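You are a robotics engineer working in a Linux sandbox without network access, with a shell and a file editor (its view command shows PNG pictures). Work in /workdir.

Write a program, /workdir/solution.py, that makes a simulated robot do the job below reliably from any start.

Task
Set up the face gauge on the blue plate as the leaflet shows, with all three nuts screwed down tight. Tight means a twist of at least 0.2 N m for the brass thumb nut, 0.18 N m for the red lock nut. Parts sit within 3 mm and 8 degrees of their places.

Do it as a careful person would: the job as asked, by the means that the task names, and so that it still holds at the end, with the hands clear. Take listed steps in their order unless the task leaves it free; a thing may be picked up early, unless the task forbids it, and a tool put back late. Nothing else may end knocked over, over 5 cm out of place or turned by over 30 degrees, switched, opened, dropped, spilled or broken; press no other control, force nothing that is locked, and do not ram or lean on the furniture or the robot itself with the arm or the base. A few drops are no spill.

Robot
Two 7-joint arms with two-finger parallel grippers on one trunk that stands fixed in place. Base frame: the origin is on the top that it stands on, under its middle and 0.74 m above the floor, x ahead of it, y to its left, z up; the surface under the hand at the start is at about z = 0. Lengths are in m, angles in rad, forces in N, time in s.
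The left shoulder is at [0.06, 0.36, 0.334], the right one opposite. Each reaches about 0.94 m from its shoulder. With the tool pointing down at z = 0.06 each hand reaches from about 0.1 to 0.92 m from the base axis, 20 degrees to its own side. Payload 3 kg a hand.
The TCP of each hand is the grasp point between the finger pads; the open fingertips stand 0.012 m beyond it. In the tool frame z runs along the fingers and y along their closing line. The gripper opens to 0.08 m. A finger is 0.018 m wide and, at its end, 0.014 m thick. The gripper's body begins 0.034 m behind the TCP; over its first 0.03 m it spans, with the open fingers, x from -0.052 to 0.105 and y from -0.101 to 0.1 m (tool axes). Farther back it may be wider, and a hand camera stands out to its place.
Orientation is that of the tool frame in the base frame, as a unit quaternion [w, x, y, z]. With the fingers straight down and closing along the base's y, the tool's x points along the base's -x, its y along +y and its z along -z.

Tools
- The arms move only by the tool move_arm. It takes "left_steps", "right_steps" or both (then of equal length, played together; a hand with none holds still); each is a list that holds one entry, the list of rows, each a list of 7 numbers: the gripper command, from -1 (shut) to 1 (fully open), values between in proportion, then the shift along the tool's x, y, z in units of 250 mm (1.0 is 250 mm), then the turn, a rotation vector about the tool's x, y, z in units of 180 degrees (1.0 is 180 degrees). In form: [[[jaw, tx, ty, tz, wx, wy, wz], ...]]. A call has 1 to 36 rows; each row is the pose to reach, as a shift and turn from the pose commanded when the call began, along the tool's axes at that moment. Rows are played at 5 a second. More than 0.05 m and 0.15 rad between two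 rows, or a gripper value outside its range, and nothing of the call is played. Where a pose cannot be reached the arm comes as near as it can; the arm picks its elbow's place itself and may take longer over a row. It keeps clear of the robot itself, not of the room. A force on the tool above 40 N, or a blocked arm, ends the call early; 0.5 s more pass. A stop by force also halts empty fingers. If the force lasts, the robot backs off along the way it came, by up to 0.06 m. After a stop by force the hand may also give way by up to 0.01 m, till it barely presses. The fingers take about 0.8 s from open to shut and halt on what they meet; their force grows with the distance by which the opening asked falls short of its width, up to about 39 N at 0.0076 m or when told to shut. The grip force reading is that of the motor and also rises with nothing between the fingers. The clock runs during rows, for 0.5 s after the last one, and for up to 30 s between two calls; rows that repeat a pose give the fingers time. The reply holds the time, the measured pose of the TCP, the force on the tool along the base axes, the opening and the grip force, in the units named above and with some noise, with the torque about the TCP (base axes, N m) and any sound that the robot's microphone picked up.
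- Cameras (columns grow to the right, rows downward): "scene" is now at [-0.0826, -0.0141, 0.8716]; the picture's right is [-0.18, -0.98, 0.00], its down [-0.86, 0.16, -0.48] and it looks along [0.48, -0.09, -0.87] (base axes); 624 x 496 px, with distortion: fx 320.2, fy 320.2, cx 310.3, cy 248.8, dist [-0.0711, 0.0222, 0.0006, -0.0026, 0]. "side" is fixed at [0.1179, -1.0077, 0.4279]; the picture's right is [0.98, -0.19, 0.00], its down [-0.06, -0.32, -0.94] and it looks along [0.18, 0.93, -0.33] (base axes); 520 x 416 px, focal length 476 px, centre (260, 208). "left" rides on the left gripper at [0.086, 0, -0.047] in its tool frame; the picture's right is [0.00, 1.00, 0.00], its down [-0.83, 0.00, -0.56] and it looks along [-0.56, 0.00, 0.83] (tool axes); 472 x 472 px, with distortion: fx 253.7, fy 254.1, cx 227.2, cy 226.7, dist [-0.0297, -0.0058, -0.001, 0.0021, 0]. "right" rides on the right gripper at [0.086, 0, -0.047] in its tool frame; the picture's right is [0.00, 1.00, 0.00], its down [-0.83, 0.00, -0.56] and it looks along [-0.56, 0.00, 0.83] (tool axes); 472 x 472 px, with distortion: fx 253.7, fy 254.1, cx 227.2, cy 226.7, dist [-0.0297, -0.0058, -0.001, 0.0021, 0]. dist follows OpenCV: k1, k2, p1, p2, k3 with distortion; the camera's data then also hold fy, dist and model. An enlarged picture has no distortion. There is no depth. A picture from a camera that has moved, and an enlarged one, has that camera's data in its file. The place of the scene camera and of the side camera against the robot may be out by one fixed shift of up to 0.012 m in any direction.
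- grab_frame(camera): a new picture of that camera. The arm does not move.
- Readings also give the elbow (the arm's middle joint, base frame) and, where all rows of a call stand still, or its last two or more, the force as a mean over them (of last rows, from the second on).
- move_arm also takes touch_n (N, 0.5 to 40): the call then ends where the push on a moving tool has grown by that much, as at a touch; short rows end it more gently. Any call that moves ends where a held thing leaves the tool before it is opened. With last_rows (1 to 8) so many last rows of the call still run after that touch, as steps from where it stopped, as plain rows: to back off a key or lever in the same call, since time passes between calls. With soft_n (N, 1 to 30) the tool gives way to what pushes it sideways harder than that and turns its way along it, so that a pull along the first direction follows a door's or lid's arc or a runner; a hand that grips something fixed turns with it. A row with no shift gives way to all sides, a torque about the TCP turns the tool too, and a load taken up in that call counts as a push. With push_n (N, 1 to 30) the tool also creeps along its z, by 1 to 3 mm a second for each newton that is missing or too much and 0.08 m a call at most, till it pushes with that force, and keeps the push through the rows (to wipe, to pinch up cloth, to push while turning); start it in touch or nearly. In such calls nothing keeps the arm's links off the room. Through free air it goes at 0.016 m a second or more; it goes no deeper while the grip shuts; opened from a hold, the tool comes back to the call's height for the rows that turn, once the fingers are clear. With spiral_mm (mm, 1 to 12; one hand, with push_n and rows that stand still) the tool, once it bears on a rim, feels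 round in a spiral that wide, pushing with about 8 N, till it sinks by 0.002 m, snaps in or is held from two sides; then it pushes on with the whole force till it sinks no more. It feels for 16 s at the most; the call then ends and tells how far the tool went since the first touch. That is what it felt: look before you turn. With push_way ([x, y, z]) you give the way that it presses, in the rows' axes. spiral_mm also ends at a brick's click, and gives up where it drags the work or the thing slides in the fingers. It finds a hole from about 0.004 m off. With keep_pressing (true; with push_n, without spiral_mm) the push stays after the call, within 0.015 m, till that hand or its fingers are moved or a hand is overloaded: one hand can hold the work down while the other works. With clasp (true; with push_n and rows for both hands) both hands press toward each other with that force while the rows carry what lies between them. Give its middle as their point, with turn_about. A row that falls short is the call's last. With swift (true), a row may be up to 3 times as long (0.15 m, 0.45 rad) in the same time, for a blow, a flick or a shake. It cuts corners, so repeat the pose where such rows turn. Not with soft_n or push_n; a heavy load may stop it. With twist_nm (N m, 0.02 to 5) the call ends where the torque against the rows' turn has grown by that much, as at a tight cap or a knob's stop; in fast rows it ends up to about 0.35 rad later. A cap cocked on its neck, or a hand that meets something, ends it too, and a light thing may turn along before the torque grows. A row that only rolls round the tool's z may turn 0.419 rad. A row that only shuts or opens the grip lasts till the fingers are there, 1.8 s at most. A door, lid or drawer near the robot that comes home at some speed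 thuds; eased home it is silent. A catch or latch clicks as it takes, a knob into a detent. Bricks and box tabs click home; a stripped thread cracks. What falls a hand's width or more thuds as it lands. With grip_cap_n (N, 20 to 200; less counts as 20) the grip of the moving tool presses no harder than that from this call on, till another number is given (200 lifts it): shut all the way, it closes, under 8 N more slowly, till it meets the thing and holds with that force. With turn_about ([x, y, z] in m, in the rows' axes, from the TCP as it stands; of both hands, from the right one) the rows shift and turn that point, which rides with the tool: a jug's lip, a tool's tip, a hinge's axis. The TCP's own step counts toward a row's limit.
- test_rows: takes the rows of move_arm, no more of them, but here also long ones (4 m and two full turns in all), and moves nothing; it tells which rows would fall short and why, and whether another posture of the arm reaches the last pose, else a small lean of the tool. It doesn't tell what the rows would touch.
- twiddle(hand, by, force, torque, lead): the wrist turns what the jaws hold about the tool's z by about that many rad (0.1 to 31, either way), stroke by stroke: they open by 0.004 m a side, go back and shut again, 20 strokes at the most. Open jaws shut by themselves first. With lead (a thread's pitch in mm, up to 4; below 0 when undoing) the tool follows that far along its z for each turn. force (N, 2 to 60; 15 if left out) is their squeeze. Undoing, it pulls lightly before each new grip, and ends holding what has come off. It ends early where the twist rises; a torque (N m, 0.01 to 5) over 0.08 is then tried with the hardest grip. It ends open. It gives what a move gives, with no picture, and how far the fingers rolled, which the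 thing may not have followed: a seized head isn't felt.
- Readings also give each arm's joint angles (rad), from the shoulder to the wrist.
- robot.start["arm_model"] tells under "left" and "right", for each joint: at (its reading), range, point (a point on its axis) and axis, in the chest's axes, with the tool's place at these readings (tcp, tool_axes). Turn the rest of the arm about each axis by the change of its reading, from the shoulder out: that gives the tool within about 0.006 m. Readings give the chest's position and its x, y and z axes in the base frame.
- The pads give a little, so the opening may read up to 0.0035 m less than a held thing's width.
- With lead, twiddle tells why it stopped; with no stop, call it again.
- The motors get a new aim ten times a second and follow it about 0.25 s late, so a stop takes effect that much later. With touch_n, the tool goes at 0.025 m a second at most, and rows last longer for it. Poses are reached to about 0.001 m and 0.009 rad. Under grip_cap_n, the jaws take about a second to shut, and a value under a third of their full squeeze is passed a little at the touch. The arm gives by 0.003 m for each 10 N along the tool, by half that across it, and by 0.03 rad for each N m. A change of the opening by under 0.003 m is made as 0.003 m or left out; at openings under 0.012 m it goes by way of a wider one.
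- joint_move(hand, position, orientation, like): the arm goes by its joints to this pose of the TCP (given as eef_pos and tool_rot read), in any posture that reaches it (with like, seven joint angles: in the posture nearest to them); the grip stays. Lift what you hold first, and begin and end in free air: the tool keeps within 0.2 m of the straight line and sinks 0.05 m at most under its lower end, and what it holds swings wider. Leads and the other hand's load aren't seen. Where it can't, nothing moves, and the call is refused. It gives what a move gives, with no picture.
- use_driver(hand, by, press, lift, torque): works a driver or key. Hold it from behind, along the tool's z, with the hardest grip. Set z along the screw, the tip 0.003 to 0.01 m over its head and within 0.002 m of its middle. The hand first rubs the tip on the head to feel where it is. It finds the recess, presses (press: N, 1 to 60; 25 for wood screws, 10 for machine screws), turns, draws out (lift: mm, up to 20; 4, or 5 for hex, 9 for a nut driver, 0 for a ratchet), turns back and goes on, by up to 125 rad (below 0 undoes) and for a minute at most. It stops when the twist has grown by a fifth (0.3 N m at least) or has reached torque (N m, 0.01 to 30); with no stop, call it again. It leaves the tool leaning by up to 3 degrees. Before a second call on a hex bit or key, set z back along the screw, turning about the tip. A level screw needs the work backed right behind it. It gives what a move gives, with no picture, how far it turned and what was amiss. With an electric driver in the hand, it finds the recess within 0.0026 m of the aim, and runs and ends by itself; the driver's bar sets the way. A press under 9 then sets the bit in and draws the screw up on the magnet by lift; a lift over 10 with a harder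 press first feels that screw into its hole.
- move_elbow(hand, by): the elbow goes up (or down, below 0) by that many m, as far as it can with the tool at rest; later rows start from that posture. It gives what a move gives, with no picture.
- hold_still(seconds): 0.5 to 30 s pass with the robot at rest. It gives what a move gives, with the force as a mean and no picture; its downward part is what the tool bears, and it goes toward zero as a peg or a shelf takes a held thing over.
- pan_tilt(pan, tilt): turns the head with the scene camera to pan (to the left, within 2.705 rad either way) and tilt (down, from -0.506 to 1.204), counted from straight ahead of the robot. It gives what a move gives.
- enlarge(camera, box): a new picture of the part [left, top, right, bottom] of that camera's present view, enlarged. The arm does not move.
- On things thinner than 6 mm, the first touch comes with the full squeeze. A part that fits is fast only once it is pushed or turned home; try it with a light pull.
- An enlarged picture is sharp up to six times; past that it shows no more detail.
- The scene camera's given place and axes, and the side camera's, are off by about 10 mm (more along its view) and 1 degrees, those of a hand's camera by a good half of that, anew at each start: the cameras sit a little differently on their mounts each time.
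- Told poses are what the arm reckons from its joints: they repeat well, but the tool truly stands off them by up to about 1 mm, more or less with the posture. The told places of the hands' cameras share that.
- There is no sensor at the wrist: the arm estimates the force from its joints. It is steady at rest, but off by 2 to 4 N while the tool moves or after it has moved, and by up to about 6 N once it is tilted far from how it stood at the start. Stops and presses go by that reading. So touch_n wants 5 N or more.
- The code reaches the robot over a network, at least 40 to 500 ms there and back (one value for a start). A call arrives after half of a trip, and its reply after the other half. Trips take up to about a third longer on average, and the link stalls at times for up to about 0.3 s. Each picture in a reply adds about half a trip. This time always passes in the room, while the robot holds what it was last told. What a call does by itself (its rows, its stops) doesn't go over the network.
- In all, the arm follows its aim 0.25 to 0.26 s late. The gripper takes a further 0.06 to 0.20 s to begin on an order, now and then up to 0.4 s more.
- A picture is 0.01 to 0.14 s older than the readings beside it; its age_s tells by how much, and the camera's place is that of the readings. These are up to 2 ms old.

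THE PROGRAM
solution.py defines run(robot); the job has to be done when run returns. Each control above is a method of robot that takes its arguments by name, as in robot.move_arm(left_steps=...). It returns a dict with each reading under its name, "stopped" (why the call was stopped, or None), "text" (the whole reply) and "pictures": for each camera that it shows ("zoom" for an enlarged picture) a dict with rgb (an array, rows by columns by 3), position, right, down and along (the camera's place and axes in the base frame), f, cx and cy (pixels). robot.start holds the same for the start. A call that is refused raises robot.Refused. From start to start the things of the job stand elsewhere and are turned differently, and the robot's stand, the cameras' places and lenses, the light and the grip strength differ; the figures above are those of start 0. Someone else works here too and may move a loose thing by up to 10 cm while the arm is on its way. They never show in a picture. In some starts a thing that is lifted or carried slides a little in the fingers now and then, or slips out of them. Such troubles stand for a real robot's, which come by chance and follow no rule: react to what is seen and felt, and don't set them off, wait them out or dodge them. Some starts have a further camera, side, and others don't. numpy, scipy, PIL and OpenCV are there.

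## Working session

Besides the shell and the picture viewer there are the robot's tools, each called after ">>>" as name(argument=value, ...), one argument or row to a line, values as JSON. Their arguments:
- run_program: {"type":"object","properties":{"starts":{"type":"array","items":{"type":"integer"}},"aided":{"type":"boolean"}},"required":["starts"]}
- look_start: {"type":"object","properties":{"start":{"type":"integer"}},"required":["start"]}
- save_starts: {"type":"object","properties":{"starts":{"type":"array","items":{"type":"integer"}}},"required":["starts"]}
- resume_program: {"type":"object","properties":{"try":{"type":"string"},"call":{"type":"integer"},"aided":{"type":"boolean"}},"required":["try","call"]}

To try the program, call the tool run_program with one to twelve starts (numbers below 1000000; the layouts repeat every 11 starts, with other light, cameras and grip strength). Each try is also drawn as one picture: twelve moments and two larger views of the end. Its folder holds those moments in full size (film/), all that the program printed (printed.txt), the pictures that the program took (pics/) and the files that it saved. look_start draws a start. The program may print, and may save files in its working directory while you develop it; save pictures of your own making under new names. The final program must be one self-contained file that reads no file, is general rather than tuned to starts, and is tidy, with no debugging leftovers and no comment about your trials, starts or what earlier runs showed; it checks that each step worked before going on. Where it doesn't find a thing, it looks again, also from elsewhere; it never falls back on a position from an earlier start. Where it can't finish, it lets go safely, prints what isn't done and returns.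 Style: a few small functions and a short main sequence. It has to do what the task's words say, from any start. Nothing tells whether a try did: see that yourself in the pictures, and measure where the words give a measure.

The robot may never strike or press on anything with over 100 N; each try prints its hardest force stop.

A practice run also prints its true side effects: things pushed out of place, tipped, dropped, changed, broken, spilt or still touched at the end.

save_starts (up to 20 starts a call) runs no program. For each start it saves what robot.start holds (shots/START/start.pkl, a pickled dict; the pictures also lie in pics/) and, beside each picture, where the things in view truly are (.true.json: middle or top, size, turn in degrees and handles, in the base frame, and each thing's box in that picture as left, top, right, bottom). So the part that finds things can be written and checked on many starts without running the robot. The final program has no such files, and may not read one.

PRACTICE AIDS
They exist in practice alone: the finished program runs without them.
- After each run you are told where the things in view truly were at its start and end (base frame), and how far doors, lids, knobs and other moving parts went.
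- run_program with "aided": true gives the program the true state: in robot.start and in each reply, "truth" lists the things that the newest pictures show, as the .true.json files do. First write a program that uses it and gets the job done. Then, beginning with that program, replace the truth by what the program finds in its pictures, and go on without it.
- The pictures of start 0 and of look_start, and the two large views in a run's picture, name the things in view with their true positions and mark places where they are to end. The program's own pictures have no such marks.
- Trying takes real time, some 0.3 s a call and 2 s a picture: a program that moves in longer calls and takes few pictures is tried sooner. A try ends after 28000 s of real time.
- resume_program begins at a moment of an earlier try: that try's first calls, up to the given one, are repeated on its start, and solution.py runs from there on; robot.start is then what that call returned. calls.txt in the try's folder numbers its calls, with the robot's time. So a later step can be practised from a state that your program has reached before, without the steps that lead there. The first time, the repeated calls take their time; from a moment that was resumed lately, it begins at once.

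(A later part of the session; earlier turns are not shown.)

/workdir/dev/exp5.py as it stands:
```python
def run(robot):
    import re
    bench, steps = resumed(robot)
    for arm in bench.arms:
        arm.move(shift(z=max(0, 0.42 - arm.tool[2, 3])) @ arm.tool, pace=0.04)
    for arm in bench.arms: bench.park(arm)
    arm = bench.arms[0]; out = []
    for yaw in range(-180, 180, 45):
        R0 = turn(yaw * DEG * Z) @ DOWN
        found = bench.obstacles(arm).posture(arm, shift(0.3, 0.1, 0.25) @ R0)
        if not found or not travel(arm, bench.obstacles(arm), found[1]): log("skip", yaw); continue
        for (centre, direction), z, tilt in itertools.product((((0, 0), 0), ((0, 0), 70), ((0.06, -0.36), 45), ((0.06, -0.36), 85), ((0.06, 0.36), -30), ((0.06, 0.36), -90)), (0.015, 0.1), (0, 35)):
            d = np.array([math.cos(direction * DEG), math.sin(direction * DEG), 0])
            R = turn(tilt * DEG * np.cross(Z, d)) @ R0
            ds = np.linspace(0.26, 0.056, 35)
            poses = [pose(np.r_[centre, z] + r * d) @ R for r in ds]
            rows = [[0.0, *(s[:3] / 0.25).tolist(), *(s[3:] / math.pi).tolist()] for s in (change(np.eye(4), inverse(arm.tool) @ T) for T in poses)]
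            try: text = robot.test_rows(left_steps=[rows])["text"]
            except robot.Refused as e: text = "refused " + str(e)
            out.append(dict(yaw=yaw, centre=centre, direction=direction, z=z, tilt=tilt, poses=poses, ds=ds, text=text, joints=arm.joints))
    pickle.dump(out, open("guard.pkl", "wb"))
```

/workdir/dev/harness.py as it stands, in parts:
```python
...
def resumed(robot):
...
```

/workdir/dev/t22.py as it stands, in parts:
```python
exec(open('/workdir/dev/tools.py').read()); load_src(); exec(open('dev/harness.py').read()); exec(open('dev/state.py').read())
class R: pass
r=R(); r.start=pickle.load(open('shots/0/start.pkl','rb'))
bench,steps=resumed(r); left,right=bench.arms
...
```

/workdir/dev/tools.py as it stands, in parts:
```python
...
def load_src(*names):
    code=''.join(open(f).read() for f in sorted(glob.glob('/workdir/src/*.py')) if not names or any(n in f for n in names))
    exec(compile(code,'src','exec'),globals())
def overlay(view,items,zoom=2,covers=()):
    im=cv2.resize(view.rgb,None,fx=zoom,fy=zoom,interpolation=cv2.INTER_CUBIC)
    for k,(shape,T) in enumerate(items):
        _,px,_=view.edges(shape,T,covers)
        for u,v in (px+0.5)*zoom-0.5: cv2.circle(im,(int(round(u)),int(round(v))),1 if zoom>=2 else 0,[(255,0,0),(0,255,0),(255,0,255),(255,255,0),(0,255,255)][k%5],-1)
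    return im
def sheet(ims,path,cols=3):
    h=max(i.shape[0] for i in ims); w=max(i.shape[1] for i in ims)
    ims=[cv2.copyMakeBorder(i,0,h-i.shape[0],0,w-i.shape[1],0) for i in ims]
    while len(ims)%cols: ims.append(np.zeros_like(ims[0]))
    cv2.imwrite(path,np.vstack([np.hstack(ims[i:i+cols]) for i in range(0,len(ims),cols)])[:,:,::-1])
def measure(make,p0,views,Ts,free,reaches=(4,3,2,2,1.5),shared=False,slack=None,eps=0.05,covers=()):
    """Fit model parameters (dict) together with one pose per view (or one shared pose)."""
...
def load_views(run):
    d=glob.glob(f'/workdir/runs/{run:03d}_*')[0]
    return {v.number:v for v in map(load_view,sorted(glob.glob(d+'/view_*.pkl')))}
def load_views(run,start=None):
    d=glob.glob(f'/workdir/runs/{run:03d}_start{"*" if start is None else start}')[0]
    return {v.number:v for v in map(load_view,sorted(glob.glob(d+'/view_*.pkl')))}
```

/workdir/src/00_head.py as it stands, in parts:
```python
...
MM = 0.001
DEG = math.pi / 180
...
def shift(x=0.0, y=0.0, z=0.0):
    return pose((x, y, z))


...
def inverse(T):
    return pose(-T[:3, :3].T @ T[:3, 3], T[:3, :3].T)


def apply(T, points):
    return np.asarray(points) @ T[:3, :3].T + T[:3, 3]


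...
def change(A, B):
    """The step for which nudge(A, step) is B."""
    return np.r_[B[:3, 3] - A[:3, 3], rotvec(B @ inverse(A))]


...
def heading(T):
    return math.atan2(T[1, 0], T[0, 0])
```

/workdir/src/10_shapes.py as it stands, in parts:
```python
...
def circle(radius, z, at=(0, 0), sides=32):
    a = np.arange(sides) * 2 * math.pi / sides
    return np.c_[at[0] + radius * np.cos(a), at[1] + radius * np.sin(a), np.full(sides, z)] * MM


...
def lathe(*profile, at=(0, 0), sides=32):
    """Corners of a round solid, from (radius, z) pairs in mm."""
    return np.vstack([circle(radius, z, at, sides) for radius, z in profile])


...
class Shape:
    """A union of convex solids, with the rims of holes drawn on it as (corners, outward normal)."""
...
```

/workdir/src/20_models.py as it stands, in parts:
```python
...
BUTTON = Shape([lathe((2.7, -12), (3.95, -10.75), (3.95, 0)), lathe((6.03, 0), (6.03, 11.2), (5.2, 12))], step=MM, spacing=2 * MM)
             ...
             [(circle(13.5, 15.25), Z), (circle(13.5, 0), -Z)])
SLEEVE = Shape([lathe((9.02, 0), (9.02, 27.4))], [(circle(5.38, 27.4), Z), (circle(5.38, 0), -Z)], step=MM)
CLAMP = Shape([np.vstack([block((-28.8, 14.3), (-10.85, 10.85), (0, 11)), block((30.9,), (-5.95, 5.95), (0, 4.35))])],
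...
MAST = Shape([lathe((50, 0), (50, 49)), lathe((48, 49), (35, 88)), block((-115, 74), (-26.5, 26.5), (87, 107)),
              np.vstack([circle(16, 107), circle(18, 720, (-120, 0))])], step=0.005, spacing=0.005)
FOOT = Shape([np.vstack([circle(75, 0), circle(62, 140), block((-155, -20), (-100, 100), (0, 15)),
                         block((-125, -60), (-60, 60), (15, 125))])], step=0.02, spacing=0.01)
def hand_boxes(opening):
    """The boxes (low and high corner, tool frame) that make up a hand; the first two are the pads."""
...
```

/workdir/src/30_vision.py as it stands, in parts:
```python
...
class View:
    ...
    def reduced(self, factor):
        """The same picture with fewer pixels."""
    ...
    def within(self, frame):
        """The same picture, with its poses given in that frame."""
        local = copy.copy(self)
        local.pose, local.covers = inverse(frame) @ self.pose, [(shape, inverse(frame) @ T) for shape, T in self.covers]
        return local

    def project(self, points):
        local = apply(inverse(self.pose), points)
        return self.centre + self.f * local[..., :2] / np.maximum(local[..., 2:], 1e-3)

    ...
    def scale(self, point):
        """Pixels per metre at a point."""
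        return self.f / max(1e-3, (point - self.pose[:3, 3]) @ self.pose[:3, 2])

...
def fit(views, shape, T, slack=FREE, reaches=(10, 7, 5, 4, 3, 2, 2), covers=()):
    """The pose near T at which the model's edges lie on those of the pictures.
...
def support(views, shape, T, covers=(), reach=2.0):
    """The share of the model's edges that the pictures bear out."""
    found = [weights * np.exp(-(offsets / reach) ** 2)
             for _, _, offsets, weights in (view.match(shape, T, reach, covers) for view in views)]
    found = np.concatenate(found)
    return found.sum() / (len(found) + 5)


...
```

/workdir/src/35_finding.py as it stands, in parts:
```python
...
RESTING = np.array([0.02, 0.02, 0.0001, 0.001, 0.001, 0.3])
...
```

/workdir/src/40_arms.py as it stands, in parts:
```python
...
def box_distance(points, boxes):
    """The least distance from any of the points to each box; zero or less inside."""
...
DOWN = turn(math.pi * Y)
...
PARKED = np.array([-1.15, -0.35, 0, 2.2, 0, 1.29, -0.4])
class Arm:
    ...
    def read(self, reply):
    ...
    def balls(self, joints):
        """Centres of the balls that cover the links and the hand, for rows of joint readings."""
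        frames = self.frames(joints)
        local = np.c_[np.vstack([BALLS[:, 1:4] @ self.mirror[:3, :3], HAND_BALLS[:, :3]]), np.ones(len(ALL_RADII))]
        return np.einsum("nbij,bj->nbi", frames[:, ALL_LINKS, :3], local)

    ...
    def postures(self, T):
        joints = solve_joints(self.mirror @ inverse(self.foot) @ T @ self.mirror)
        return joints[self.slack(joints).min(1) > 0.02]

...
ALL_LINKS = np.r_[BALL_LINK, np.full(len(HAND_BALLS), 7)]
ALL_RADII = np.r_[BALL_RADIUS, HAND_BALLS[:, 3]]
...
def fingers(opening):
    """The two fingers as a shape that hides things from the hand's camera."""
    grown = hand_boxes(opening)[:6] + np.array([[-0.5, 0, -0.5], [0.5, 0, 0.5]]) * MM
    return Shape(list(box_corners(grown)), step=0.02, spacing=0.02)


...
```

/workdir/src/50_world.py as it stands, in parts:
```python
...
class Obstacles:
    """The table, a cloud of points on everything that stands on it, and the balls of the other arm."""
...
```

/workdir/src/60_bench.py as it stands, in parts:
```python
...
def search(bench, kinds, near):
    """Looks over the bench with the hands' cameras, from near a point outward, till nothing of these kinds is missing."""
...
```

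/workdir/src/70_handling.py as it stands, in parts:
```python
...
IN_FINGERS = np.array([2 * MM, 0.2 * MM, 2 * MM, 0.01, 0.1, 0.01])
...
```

```bash
cd /workdir && export OMP_NUM_THREADS=1 && cat runs/017_start10/log.txt | cut -c1-200; cat > dev/t23.py <<'E'
exec(open('/workdir/dev/tools.py').read()); load_src(); exec(open('dev/harness.py').read()); exec(open('dev/state.py').read())
import re
class R: pass
r=R(); r.start=pickle.load(open('shots/0/start.pkl','rb'))
bench,steps=resumed(r); left,right=bench.arms
out=pickle.load(open('runs/017_start10/guard.pkl','rb'))
print(collections.Counter(re.sub(r'[-\d.]+|, ','',o['text'])[:140] for o in out))
mast=Obstacles([(MAST,np.eye(4))]); rf=Obstacles([(FOOT,right.foot)]); lf=Obstacles([(FOOT,left.foot)])
boxes=hand_boxes(0.04)
for o in sorted(out,key=lambda o:(o['centre'],o['direction'],o['z'],o['tilt'])):
    m=re.search(r'\(row (\d+): ([^;]*);',o['text'])
    ob={(0,0):mast,(0.06,-0.36):rf,(0.06,0.36):lf}[o['centre']]
    if not m: print(o['centre'],o['direction'],o['z'],o['tilt'],o['yaw'],'none'); continue
    i=int(m.group(1))-1; T=o['poses'][i]
    pts=apply(inverse(T),ob.points); g=box_distance(pts,boxes)
    w=apply(T,[(0,0,-0.137),(0,0,-0.207)]); gw=ob.tree.query(w)[0]
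    if o['centre']==(0,0): print(o['centre'],o['direction'],o['z'],o['tilt'],o['yaw'],'r',round(o['ds'][i]*1000),m.group(2)[-14:],'box',g.argmin(),round(g.min()*1000),'wrist',(gw*1000).round())
E
python dev/t23.py | cut -c1-900
```

```text
Counter({"left hand would fall short: row  (row : the arm would meet the robot's body; short by  m and  rad; no clear posture reaches the last pose fr": 121, 'left hand would fall short: row  (row : joint  at its end ( is at the shoulder); short by  m and  rad; no clear posture reaches the last pos': 51, 'left hand would fall short: row  (row : the arm would meet the other arm; short by  m and  rad; no clear posture reaches the last pose from ': 10, 'every row is in reach': 7, 'left hand would fall short: row  (row : joint  at its end ( is at the shoulder); short by  m and  rad; another posture of the arm reaches th': 3})
(0, 0) 0 0.015 0 -180 r 80 e robot's body box 7 -23 wrist [45. 85.]
(0, 0) 0 0.015 0 -135 r 86 e robot's body box 7 -23 wrist [47. 90.]
(0, 0) 0 0.015 0 -90 r 134 e robot's body box 7 -23 wrist [ 75. 130.]
(0, 0) 0 0.015 0 -45 r 86 e robot's body box 7 -23 wrist [47. 90.]
(0, 0) 0 0.015 0 0 r 140 e robot's body box 11 -9 wrist [ 80. 133.]
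(0, 0) 0 0.015 0 45 r 110 e robot's body box 7 -23 wrist [ 58. 114.]
(0, 0) 0 0.015 0 90 r 140 e robot's body box 7 -23 wrist [ 80. 133.]
(0, 0) 0 0.015 0 135 r 92 e robot's body box 7 -23 wrist [48. 96.]
(0, 0) 0 0.015 35 -180 none
(0, 0) 0 0.015 35 -135 r 80 e robot's body box 7 -10 wrist [ 87. 147.]
(0, 0) 0 0.015 35 -90 r 104 e robot's body box 6 -9 wrist [110. 168.]
(0, 0) 0 0.015 35 -45 r 80 e robot's body box 7 -10 wrist [ 87. 147.]
(0, 0) 0 0.015 35 0 r 62 e robot's body box 11 -12 wrist [ 70. 132.]
(0, 0) 0 0.015 35 45 r 80 e robot's body box 7 -10 wrist [ 87. 147.]
(0, 0) 0 0.015 35 90 r 98 e robot's body box 6 -10 wrist [105. 162.]
(0, 0) 0 0.015 35 135 r 86 e robot's body box 7 -6 wrist [ 93. 152.]
(0, 0) 0 0.1 0 -180 r 56 e robot's body box 0 -6 wrist [64. 77.]
(0, 0) 0 0.1 0 -135 r 56 e robot's body box 0 -6 wrist [64. 77.]
(0, 0) 0 0.1 0 -90 r 104 e robot's body box 6 -6 wrist [111. 124.]
(0, 0) 0 0.1 0 -45 r 56 e robot's body box 0 -7 wrist [64. 77.]
(0, 0) 0 0.1 0 0 r 110 e robot's body box 11 -4 wrist [117. 130.]
(0, 0) 0 0.1 0 45 r 104  the shoulder) box 0 0 wrist [111. 124.]
(0, 0) 0 0.1 0 90 r 158 e robot's body box 6 27 wrist [155. 177.]
(0, 0) 0 0.1 0 135 r 56 e robot's body box 1 -7 wrist [64. 77.]
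(0, 0) 0 0.1 35 -180 none
(0, 0) 0 0.1 35 -135 none
(0, 0) 0 0.1 35 -90 r 62 e robot's body box 1 -4 wrist [125. 192.]
(0, 0) 0 0.1 35 -45 none
(0, 0) 0 0.1 35 0 none
(0, 0) 0 0.1 35 45 none
(0, 0) 0 0.1 35 90 r 62 e robot's body box 0 -4 wrist [125. 192.]
(0, 0) 0 0.1 35 135 none
(0, 0) 70 0.015 0 -180 r 260  the shoulder) box 7 105 wrist [223. 247.]
(0, 0) 70 0.015 0 -135 r 260  the shoulder) box 9 140 wrist [223. 247.]
(0, 0) 70 0.015 0 -90 r 260  the shoulder) box 10 152 wrist [223. 247.]
(0, 0) 70 0.015 0 -45 r 260  the shoulder) box 7 107 wrist [223. 247.]
(0, 0) 70 0.015 0 0 r 260  the shoulder) box 7 105 wrist [223. 247.]
(0, 0) 70 0.015 0 45 r 260  the shoulder) box 11 112 wrist [223. 247.]
(0, 0) 70 0.015 0 90 r 260  the shoulder) box 11 108 wrist [223. 247.]
(0, 0) 70 0.015 0 135 r 260 e robot's body box 7 107 wrist [223. 247.]
(0, 0) 70 0.015 35 -180 r 260  the shoulder) box 6 153 wrist [295. 343.]
(0, 0) 70 0.015 35 -135 r 260  the shoulder) box 6 180 wrist [295. 343.]
(0, 0) 70 0.015 35 -90 r 260  the shoulder) box 10 188 wrist [295. 343.]
(0, 0) 70 0.015 35 -45 r 260  the shoulder) box 6 157 wrist [295. 343.]
(0, 0) 70 0.015 35 0 r 260  the shoulder) box 6 153 wrist [295. 343.]
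(0, 0) 70 0.015 35 45 r 260  the shoulder) box 11 161 wrist [295. 343.]
(0, 0) 70 0.015 35 90 r 260  the shoulder) box 11 151 wrist [295. 343.]
(0, 0) 70 0.015 35 135 r 260  the shoulder) box 6 157 wrist [295. 343.]
(0, 0) 70 0.1 0 -180 r 260  the shoulder) box 6 120 wrist [253. 258.]
(0, 0) 70 0.1 0 -135 r 260  the shoulder) box 7 149 wrist [253. 258.]
(0, 0) 70 0.1 0 -90 r 260  the shoulder) box 10 169 wrist [253. 258.]
(0, 0) 70 0.1 0 -45 r 260  the shoulder) box 7 133 wrist [253. 258.]
(0, 0) 70 0.1 0 0 r 260  the shoulder) box 6 120 wrist [253. 258.]
(0, 0) 70 0.1 0 45 r 260  the shoulder) box 11 136 wrist [253. 258.]
(0, 0) 70 0.1 0 90 r 260  the shoulder) box 11 116 wrist [253. 258.]
(0, 0) 70 0.1 0 135 r 260  the shoulder) box 7 133 wrist [253. 258.]
(0, 0) 70 0.1 35 -180 r 260  the shoulder) box 6 171 wrist [313. 371.]
(0, 0) 70 0.1 35 -135 r 260  the shoulder) box 0 187 wrist [313. 371.]
(0, 0) 70 0.1 35 -90 r 260  the shoulder) box 1 196 wrist [313. 371.]
(0, 0) 70 0.1 35 -45 r 260  the shoulder) box 6 184 wrist [313. 371.]
(0, 0) 70 0.1 35 0 r 260  the shoulder) box 6 171 wrist [313. 371.]
(0, 0) 70 0.1 35 45 r 260  the shoulder) box 1 187 wrist [313. 371.]
(0, 0) 70 0.1 35 90 r 260  the shoulder) box 11 172 wrist [313. 371.]
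(0, 0) 70 0.1 35 135 r 260  the shoulder) box 6 184 wrist [313. 371.]cat: runs/017_start10/log.txt: No such file or directory
```

```bash
cd /workdir && export OMP_NUM_THREADS=1 && cat >> dev/t23.py <<'E'
print('----')
for o in sorted(out,key=lambda o:(o['centre'],o['direction'],o['z'],o['tilt'])):
    m=re.search(r'\(row (\d+): ([^;]*); short by ([\d.]+)',o['text'])
    if not m or o['centre']!=(0.06,-0.36): continue
    i=int(m.group(1))-1; T=o['poses'][i]
    g=box_distance(apply(inverse(T),rf.points),boxes)
    q=left.postures(T)
    if len(q):
        q=q[np.argmin(np.linalg.norm(q-o['joints'],axis=1))]; b=left.balls(q)[0]; ob=right.balls(PARKED)[0]
        d=np.linalg.norm(b[:,None]-ob,axis=-1)-ALL_RADII[:,None]-ALL_RADII; k=np.unravel_index(d.argmin(),d.shape); s=(round(d.min()*1000),int(ALL_LINKS[k[0]]),int(ALL_LINKS[k[1]]))
    else: s=None
    print(o['direction'],o['z'],o['tilt'],o['yaw'],'r',round(o['ds'][i]*1000),m.group(2)[-9:],m.group(3),'box',g.argmin(),round(g.min()*1000),s)
E
python dev/t23.py | sed -n '/----/,$p' | cut -c1-200
```

```text
----
45 0.015 0 -180 r 170 ot's body 0.008 box 7 25 (31, 7, 0)
45 0.015 0 -135 r 152 ot's body 0.005 box 10 30 (18, 5, 1)
45 0.015 0 -90 r 164 ot's body 0.005 box 7 12 (25, 7, 0)
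45 0.015 0 -45 r 206 ot's body 0.004 box 7 35 (36, 7, 0)
45 0.015 0 0 r 164 ot's body 0.004 box 7 20 (25, 7, 0)
45 0.015 0 45 r 206 ot's body 0.008 box 11 30 (55, 7, 0)
45 0.015 0 90 r 260 ot's body 0.057 box 7 104 (112, 5, 1)
45 0.015 0 135 r 200 ot's body 0.006 box 7 29 (30, 7, 0)
45 0.015 35 -180 r 134 ot's body 0.007 box 0 31 (51, 7, 0)
45 0.015 35 -135 r 116 ot's body 0.006 box 10 29 (43, 7, 0)
45 0.015 35 -90 r 140 ot's body 0.004 box 6 33 (56, 7, 0)
45 0.015 35 -45 r 158 ot's body 0.005 box 6 29 (45, 7, 0)
45 0.015 35 0 r 134 ot's body 0.009 box 1 31 (51, 7, 0)
45 0.015 35 45 r 152 ot's body 0.004 box 11 22 (33, 7, 0)
45 0.015 35 90 r 134 ot's body 0.006 box 6 27 (34, 4, 1)
45 0.015 35 135 r 158 ot's body 0.005 box 6 29 (45, 7, 0)
45 0.1 0 -180 r 182 other arm 0.007 box 7 43 (21, 5, 1)
45 0.1 0 -135 r 182 other arm 0.008 box 10 68 (21, 5, 1)
45 0.1 0 -90 r 182 other arm 0.007 box 7 43 (21, 5, 1)
45 0.1 0 -45 r 200 ot's body 0.006 box 6 36 (28, 7, 0)
45 0.1 0 0 r 182 other arm 0.007 box 7 43 (21, 5, 1)
45 0.1 0 45 r 194 ot's body 0.007 box 11 26 (23, 7, 0)
45 0.1 0 90 r 260 ot's body 0.077 box 7 113 (98, 5, 1)
45 0.1 0 135 r 200 ot's body 0.006 box 6 36 (28, 7, 0)
45 0.1 35 -180 r 140 other arm 0.004 box 0 45 (49, 7, 0)
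45 0.1 35 -135 r 110 ot's body 0.004 box 0 32 (27, 7, 0)
45 0.1 35 -90 r 140 other arm 0.006 box 1 44 (49, 4, 1)
45 0.1 35 -45 r 152 ot's body 0.005 box 1 52 (34, 7, 0)
45 0.1 35 0 r 140 ot's body 0.004 box 1 45 (49, 7, 0)
45 0.1 35 45 r 116 other arm 0.005 box 11 36 (-7, 7, 0)
45 0.1 35 90 r 158 other arm 0.005 box 0 62 (28, 4, 1)
45 0.1 35 135 r 152 ot's body 0.005 box 0 52 (34, 7, 0)
85 0.015 0 -180 r 200 ot's body 0.003 box 6 12 (31, 7, 0)
85 0.015 0 -135 r 260 ot's body 0.05 box 7 110 (121, 7, 0)
85 0.015 0 -90 r 152 ot's body 0.004 box 10 12 (42, 5, 0)
85 0.015 0 -45 r 260 ot's body 0.04 box 7 78 (111, 7, 0)
85 0.015 0 0 r 200 ot's body 0.008 box 6 12 (31, 7, 0)
85 0.015 0 45 r 260 ot's body 0.089 box 11 83 (121, 7, 0)
85 0.015 0 90 r 260 ot's body 0.175 box 11 66 (104, 7, 0)
85 0.015 0 135 r 170 ot's body 0.008 box 7 -4 (25, 7, 0)
85 0.015 35 -180 r 254 shoulder) 0.006 box 6 112 (139, 7, 0)
85 0.015 35 -135 r 260 ot's body 0.056 box 0 141 (173, 7, 0)
85 0.015 35 -90 r 260 ot's body 0.038 box 1 146 (180, 7, 0)
85 0.015 35 -45 r 260 ot's body 0.05 box 6 127 (163, 7, 0)
85 0.015 35 0 r 158 ot's body 0.005 box 6 20 (45, 7, 0)
85 0.015 35 45 r 260 ot's body 0.058 box 11 132 (165, 7, 0)
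85 0.015 35 90 r 260 ot's body 0.071 box 11 119 (139, 7, 0)
85 0.015 35 135 r 254 shoulder) 0.005 box 6 121 (158, 7, 0)
85 0.1 0 -180 r 200 ot's body 0.004 box 6 33 (29, 7, 0)
85 0.1 0 -135 r 158 ot's body 0.004 box 7 32 (23, 7, 0)
85 0.1 0 -90 r 152 ot's body 0.004 box 10 36 (24, 5, 1)
85 0.1 0 -45 r 164 ot's body 0.008 box 6 15 (17, 7, 0)
85 0.1 0 0 r 200 ot's body 0.005 box 6 33 (29, 7, 0)
85 0.1 0 45 r 260 ot's body 0.067 box 11 107 (118, 7, 0)
85 0.1 0 90 r 260 ot's body 0.154 box 11 87 (89, 7, 0)
85 0.1 0 135 r 164 ot's body 0.006 box 6 15 (17, 7, 0)
85 0.1 35 -180 r 236 shoulder) 0.008 box 6 119 (118, 7, 0)
85 0.1 35 -135 r 260 ot's body 0.012 box 0 155 (169, 7, 0)
85 0.1 35 -90 r 104 other arm 0.006 box 1 14 (22, 7, 0)
85 0.1 35 -45 r 260 ot's body 0.019 box 1 150 (160, 7, 0)
85 0.1 35 0 r 152 ot's body 0.004 box 1 44 (34, 7, 0)
85 0.1 35 45 r 260 ot's body 0.013 box 1 155 (161, 7, 0)
85 0.1 35 90 r 128 other arm 0.005 box 0 36 (5, 7, 0)
85 0.1 35 135 r 236 shoulder) 0.007 box 0 127 (136, 7, 0)
```

```bash
cd /workdir && export OMP_NUM_THREADS=1
cat > dev/t24.py <<'E'
exec(open('/workdir/dev/tools.py').read()); load_src()
V=load_views(13)
ims=[]
for n,shape,z,off in ((30,SLEEVE,21.9,(-2.79,0,1.24)),(34,SLEEVE,20.9,(-2.11,.5,1.77)),(10,BUTTON,14,(1.16,.24,-.13))):
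    v=V[n]; v.covers=[(fingers(0.017 if shape is SLEEVE else 0.0108),v.tool)]; v=v.within(v.tool)
    T0=inverse(shift(z=z*MM)@DOWN); T1=shift(*np.array(off)*MM)@T0
    print(n,v.scale(np.zeros(3)),support([v.reduced(9000/v.scale(np.zeros(3)))],shape,T0),support([v.reduced(9000/v.scale(np.zeros(3)))],shape,T1))
    ims.append(overlay(v,[(shape,T0),(shape,T1)],zoom=1))
    ims.append(v.rgb)
sheet([ims[i] for i in (0,2,4,1,3,5)],'view/a.png',3)
E
python dev/t24.py
```

```text
30 9724.184664133512 0.36746560216106117 0.44317367263966684
34 9631.505484783258 0.2710759720456576 0.35707525381521305
10 12247.922000377324 0.24510908636122083 0.5672333358998282
```

View /workdir/view/a.png

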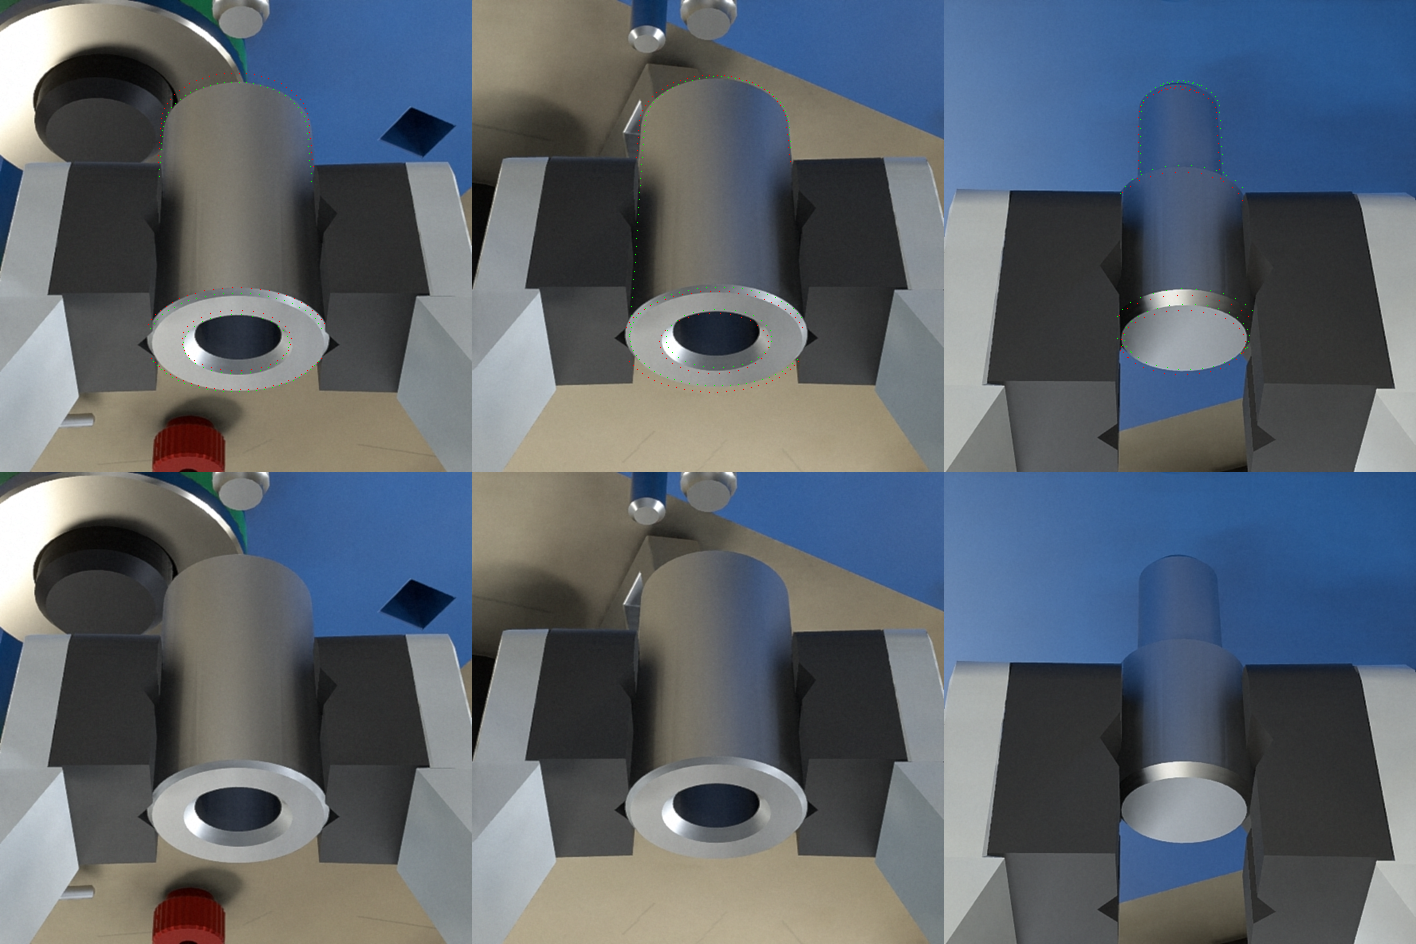

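```bash
cd /workdir && export OMP_NUM_THREADS=1 && cat > dev/t25.py <<'E'
exec(open('/workdir/dev/tools.py').read()); load_src()
V=load_views(13); s=pickle.load(open('runs/013_start10/state_34.pkl','rb')); plate=s['plate']
def make(p): return Shape([lathe((p['r']-p['c'],0),(p['r'],p['c']),(p['r'],p['h']-p['c']),(p['r']-p['c'],p['h']),sides=48)],[(circle(p['b'],p['h']),Z),(circle(p['b'],0),-Z)],step=MM)
p=dict(r=9.02,h=27.4,c=0.6,b=5.38)
vs=[V[28],V[32],V[31],V[35]]; Ts=[shift(0.1631,-0.0385),shift(0.3697,-0.3154),plate@shift(y=0.05),plate@shift(y=-0.05)]
Ts=[fit([v],make(p),T,RESTING*[1,1,3,1,1,1]) for v,T in zip(vs,Ts)]
print([v.scale(T[:3,3]) for v,T in zip(vs,Ts)])
p,Ts=measure(make,p,vs,Ts,['r','h','c','b'],slack=RESTING*[1,1,2,1,1,1])
ims=[overlay(v,[(make(p),T)],zoom=1) for v,T in zip(vs,Ts)]
for q in (p,dict(r=9.0,h=27.5,c=0.6,b=5.3),dict(r=9.0,h=27.5,c=0.8,b=5.3),dict(r=9.0,h=27.5,c=0.5,b=5.2)):
  for n,z in ((30,21.9),(34,20.9)):
    v=copy.copy(V[n]); v.covers=[(fingers(0.017),v.tool)]; v=v.within(v.tool); T0=inverse(shift(z=z*MM)@DOWN)
    T=fit([v],make(q),T0,IN_FINGERS,(14,10,7,5,4,3,2)); print(q,n,support([v],make(q),T),(change(T0,T)/[MM,MM,MM,DEG,DEG,DEG]).round(2))
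    if q is p: ims.append(overlay(v,[(make(q),T)],zoom=1))
sheet(ims,'view/a.png',3)
E
python dev/t25.py
```

```text
[np.float64(5483.141866023888), np.float64(5502.512739330508), np.float64(7435.169647525226), np.float64(7312.242438901524)]
{'r': 9.03, 'h': 27.29, 'c': 0.54, 'b': 5.37} rms [0.4  0.39 0.34 0.38]
{'r': 9.034009277863543, 'h': 27.292796780197683, 'c': 0.5351959051629729, 'b': 5.371586523041123} 30 0.8172693305687445 [-1.04  0.27  0.05 -0.23  0.02  0.01]
{'r': 9.034009277863543, 'h': 27.292796780197683, 'c': 0.5351959051629729, 'b': 5.371586523041123} 34 0.8078882112804238 [-0.46  0.21  0.43 -0.02  0.11  0.  ]
{'r': 9.0, 'h': 27.5, 'c': 0.6, 'b': 5.3} 30 0.7731813605092692 [-1.07  0.25  0.16 -0.2  -0.34  0.  ]
{'r': 9.0, 'h': 27.5, 'c': 0.6, 'b': 5.3} 34 0.7758586198745862 [-0.49  0.21  0.54  0.01 -0.27  0.  ]
{'r': 9.0, 'h': 27.5, 'c': 0.8, 'b': 5.3} 30 0.6126741869948197 [-0.47  0.24 -0.3  -0.15 -0.67  0.  ]
{'r': 9.0, 'h': 27.5, 'c': 0.8, 'b': 5.3} 34 0.6328890593330354 [ 0.08  0.19  0.1   0.13 -0.61  0.01]
{'r': 9.0, 'h': 27.5, 'c': 0.5, 'b': 5.2} 30 0.7651820735804917 [-1.33  0.25  0.32 -0.21 -0.38 -0.  ]
{'r': 9.0, 'h': 27.5, 'c': 0.5, 'b': 5.2} 34 0.7524145572638463 [-0.76  0.21  0.69 -0.03 -0.34 -0.  ]
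```

View /workdir/view/a.png

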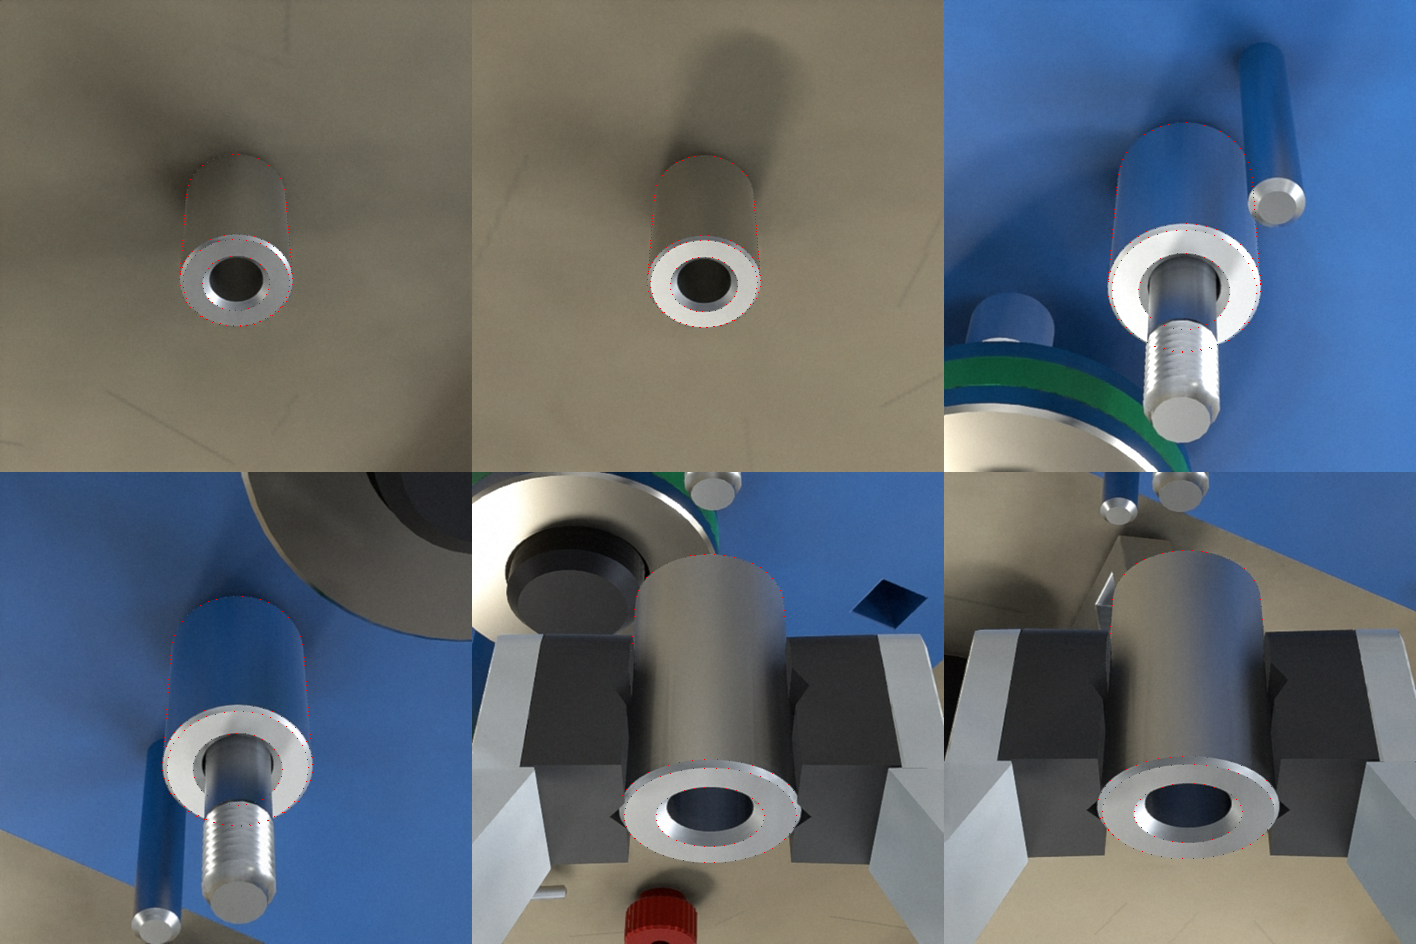

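```bash
cd /workdir && export OMP_NUM_THREADS=1 && python - <<'E'
s=open('src/20_models.py').read()
s=s.replace("SLEEVE = Shape([lathe((9.02, 0), (9.02, 27.4))], [(circle(5.38, 27.4), Z), (circle(5.38, 0), -Z)], step=MM)",
"SLEEVE = Shape([lathe((8.5, 0), (9.03, 0.53), (9.03, 26.77), (8.5, 27.3))], [(circle(5.37, 27.3), Z), (circle(5.37, 0), -Z)], step=MM)")
open('src/20_models.py','w').write(s)
E
cat > dev/t26.py <<'E'
exec(open('/workdir/dev/tools.py').read()); load_src()
ims=[]
for st,pt in ((110,(0.353,0.063,0.006)),(113,(0.11,0.02,0.005)),(115,(0.089,0,0.02))):
    v=load_views(9,st)[1]
    L=pickle.load(open('dev/layouts.pkl','rb'))
    c=v.project(np.array(pt)).astype(int); r=150
    ims.append(cv2.resize(v.rgb[max(0,c[1]-r):c[1]+r,c[0]-r:c[0]+r],None,fx=1.6,fy=1.6,interpolation=cv2.INTER_CUBIC))
sheet(ims,'view/a.png',3)
for k,T in L[0]['things']:
    if k in('rack','stand','column','button'): print(k,T[:3,3].round(4),round(heading(T)/DEG),T[2,:3].round(2))
for k,T in L[3]['things']:
    if np.hypot(*T[:2,3])<0.25: print(k,T[:3,3].round(4),round(heading(T)/DEG),T[2,:3].round(2))
E
python dev/t26.py; grep -n "rest button" shots/0/pics/*scene*.true.json | head -0; python - <<'E'
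import json,glob
for f in glob.glob('/workdir/shots/0/pics/*scene*.true.json')+glob.glob('/workdir/shots/0/*scene*.true.json'):
    d=json.load(open(f)); d=d if isinstance(d,list) else d.get('things',d)
    for t in d:
        if 'button' in str(t.get('name')): print(t)
E
```

```text
rack [0.2826 0.1167 0.    ] -1 [0. 0. 1.]
stand [ 0.4244  0.0898 -0.    ] 1 [-0.  0.  1.]
column [0.3072 0.1014 0.022 ] 0 [0. 0. 1.]
button [ 0.2044 -0.1111  0.012 ] -1 [-0.  0.  1.]
button [0.1468 0.0733 0.012 ] -1 [0. 0. 1.]
clamp [0.1051 0.0215 0.    ] -34 [-0.  0.  1.]
pilot [0.1564 0.0862 0.0122] 179 [ 1. -0. -0.]
red nut [ 0.0684 -0.1868 -0.    ] 4 [ 0. -0.  1.]
sleeve [ 0.118   0.1191 -0.    ] 3 [-0. -0.  1.]
sleeve [ 0.1405 -0.0613 -0.    ] 2 [0. 0. 1.]
button [0.1745 0.0324 0.006 ] 171 [ 1. -0. -0.]
{'name': 'rest button', 'centre': [0.146, 0.073, 0.012], 'size': [0.012, 0.012, 0.024], 'yaw': 83.0, 'tilt': 0, 'foot_top_z': [0.0, 0.024]}
{'name': 'rest button', 'centre': [0.204, -0.111, 0.012], 'size': [0.012, 0.012, 0.024], 'yaw': -16.0, 'tilt': 0, 'foot_top_z': [0.0, 0.024]}
{'name': 'rest button', 'centre': [0.353, 0.063, 0.006], 'size': [0.012, 0.012, 0.024], 'yaw': 91.0, 'tilt': 90, 'foot_top_z': [-0.002, 0.014], 'box': [258, 262, 262, 269]}
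```

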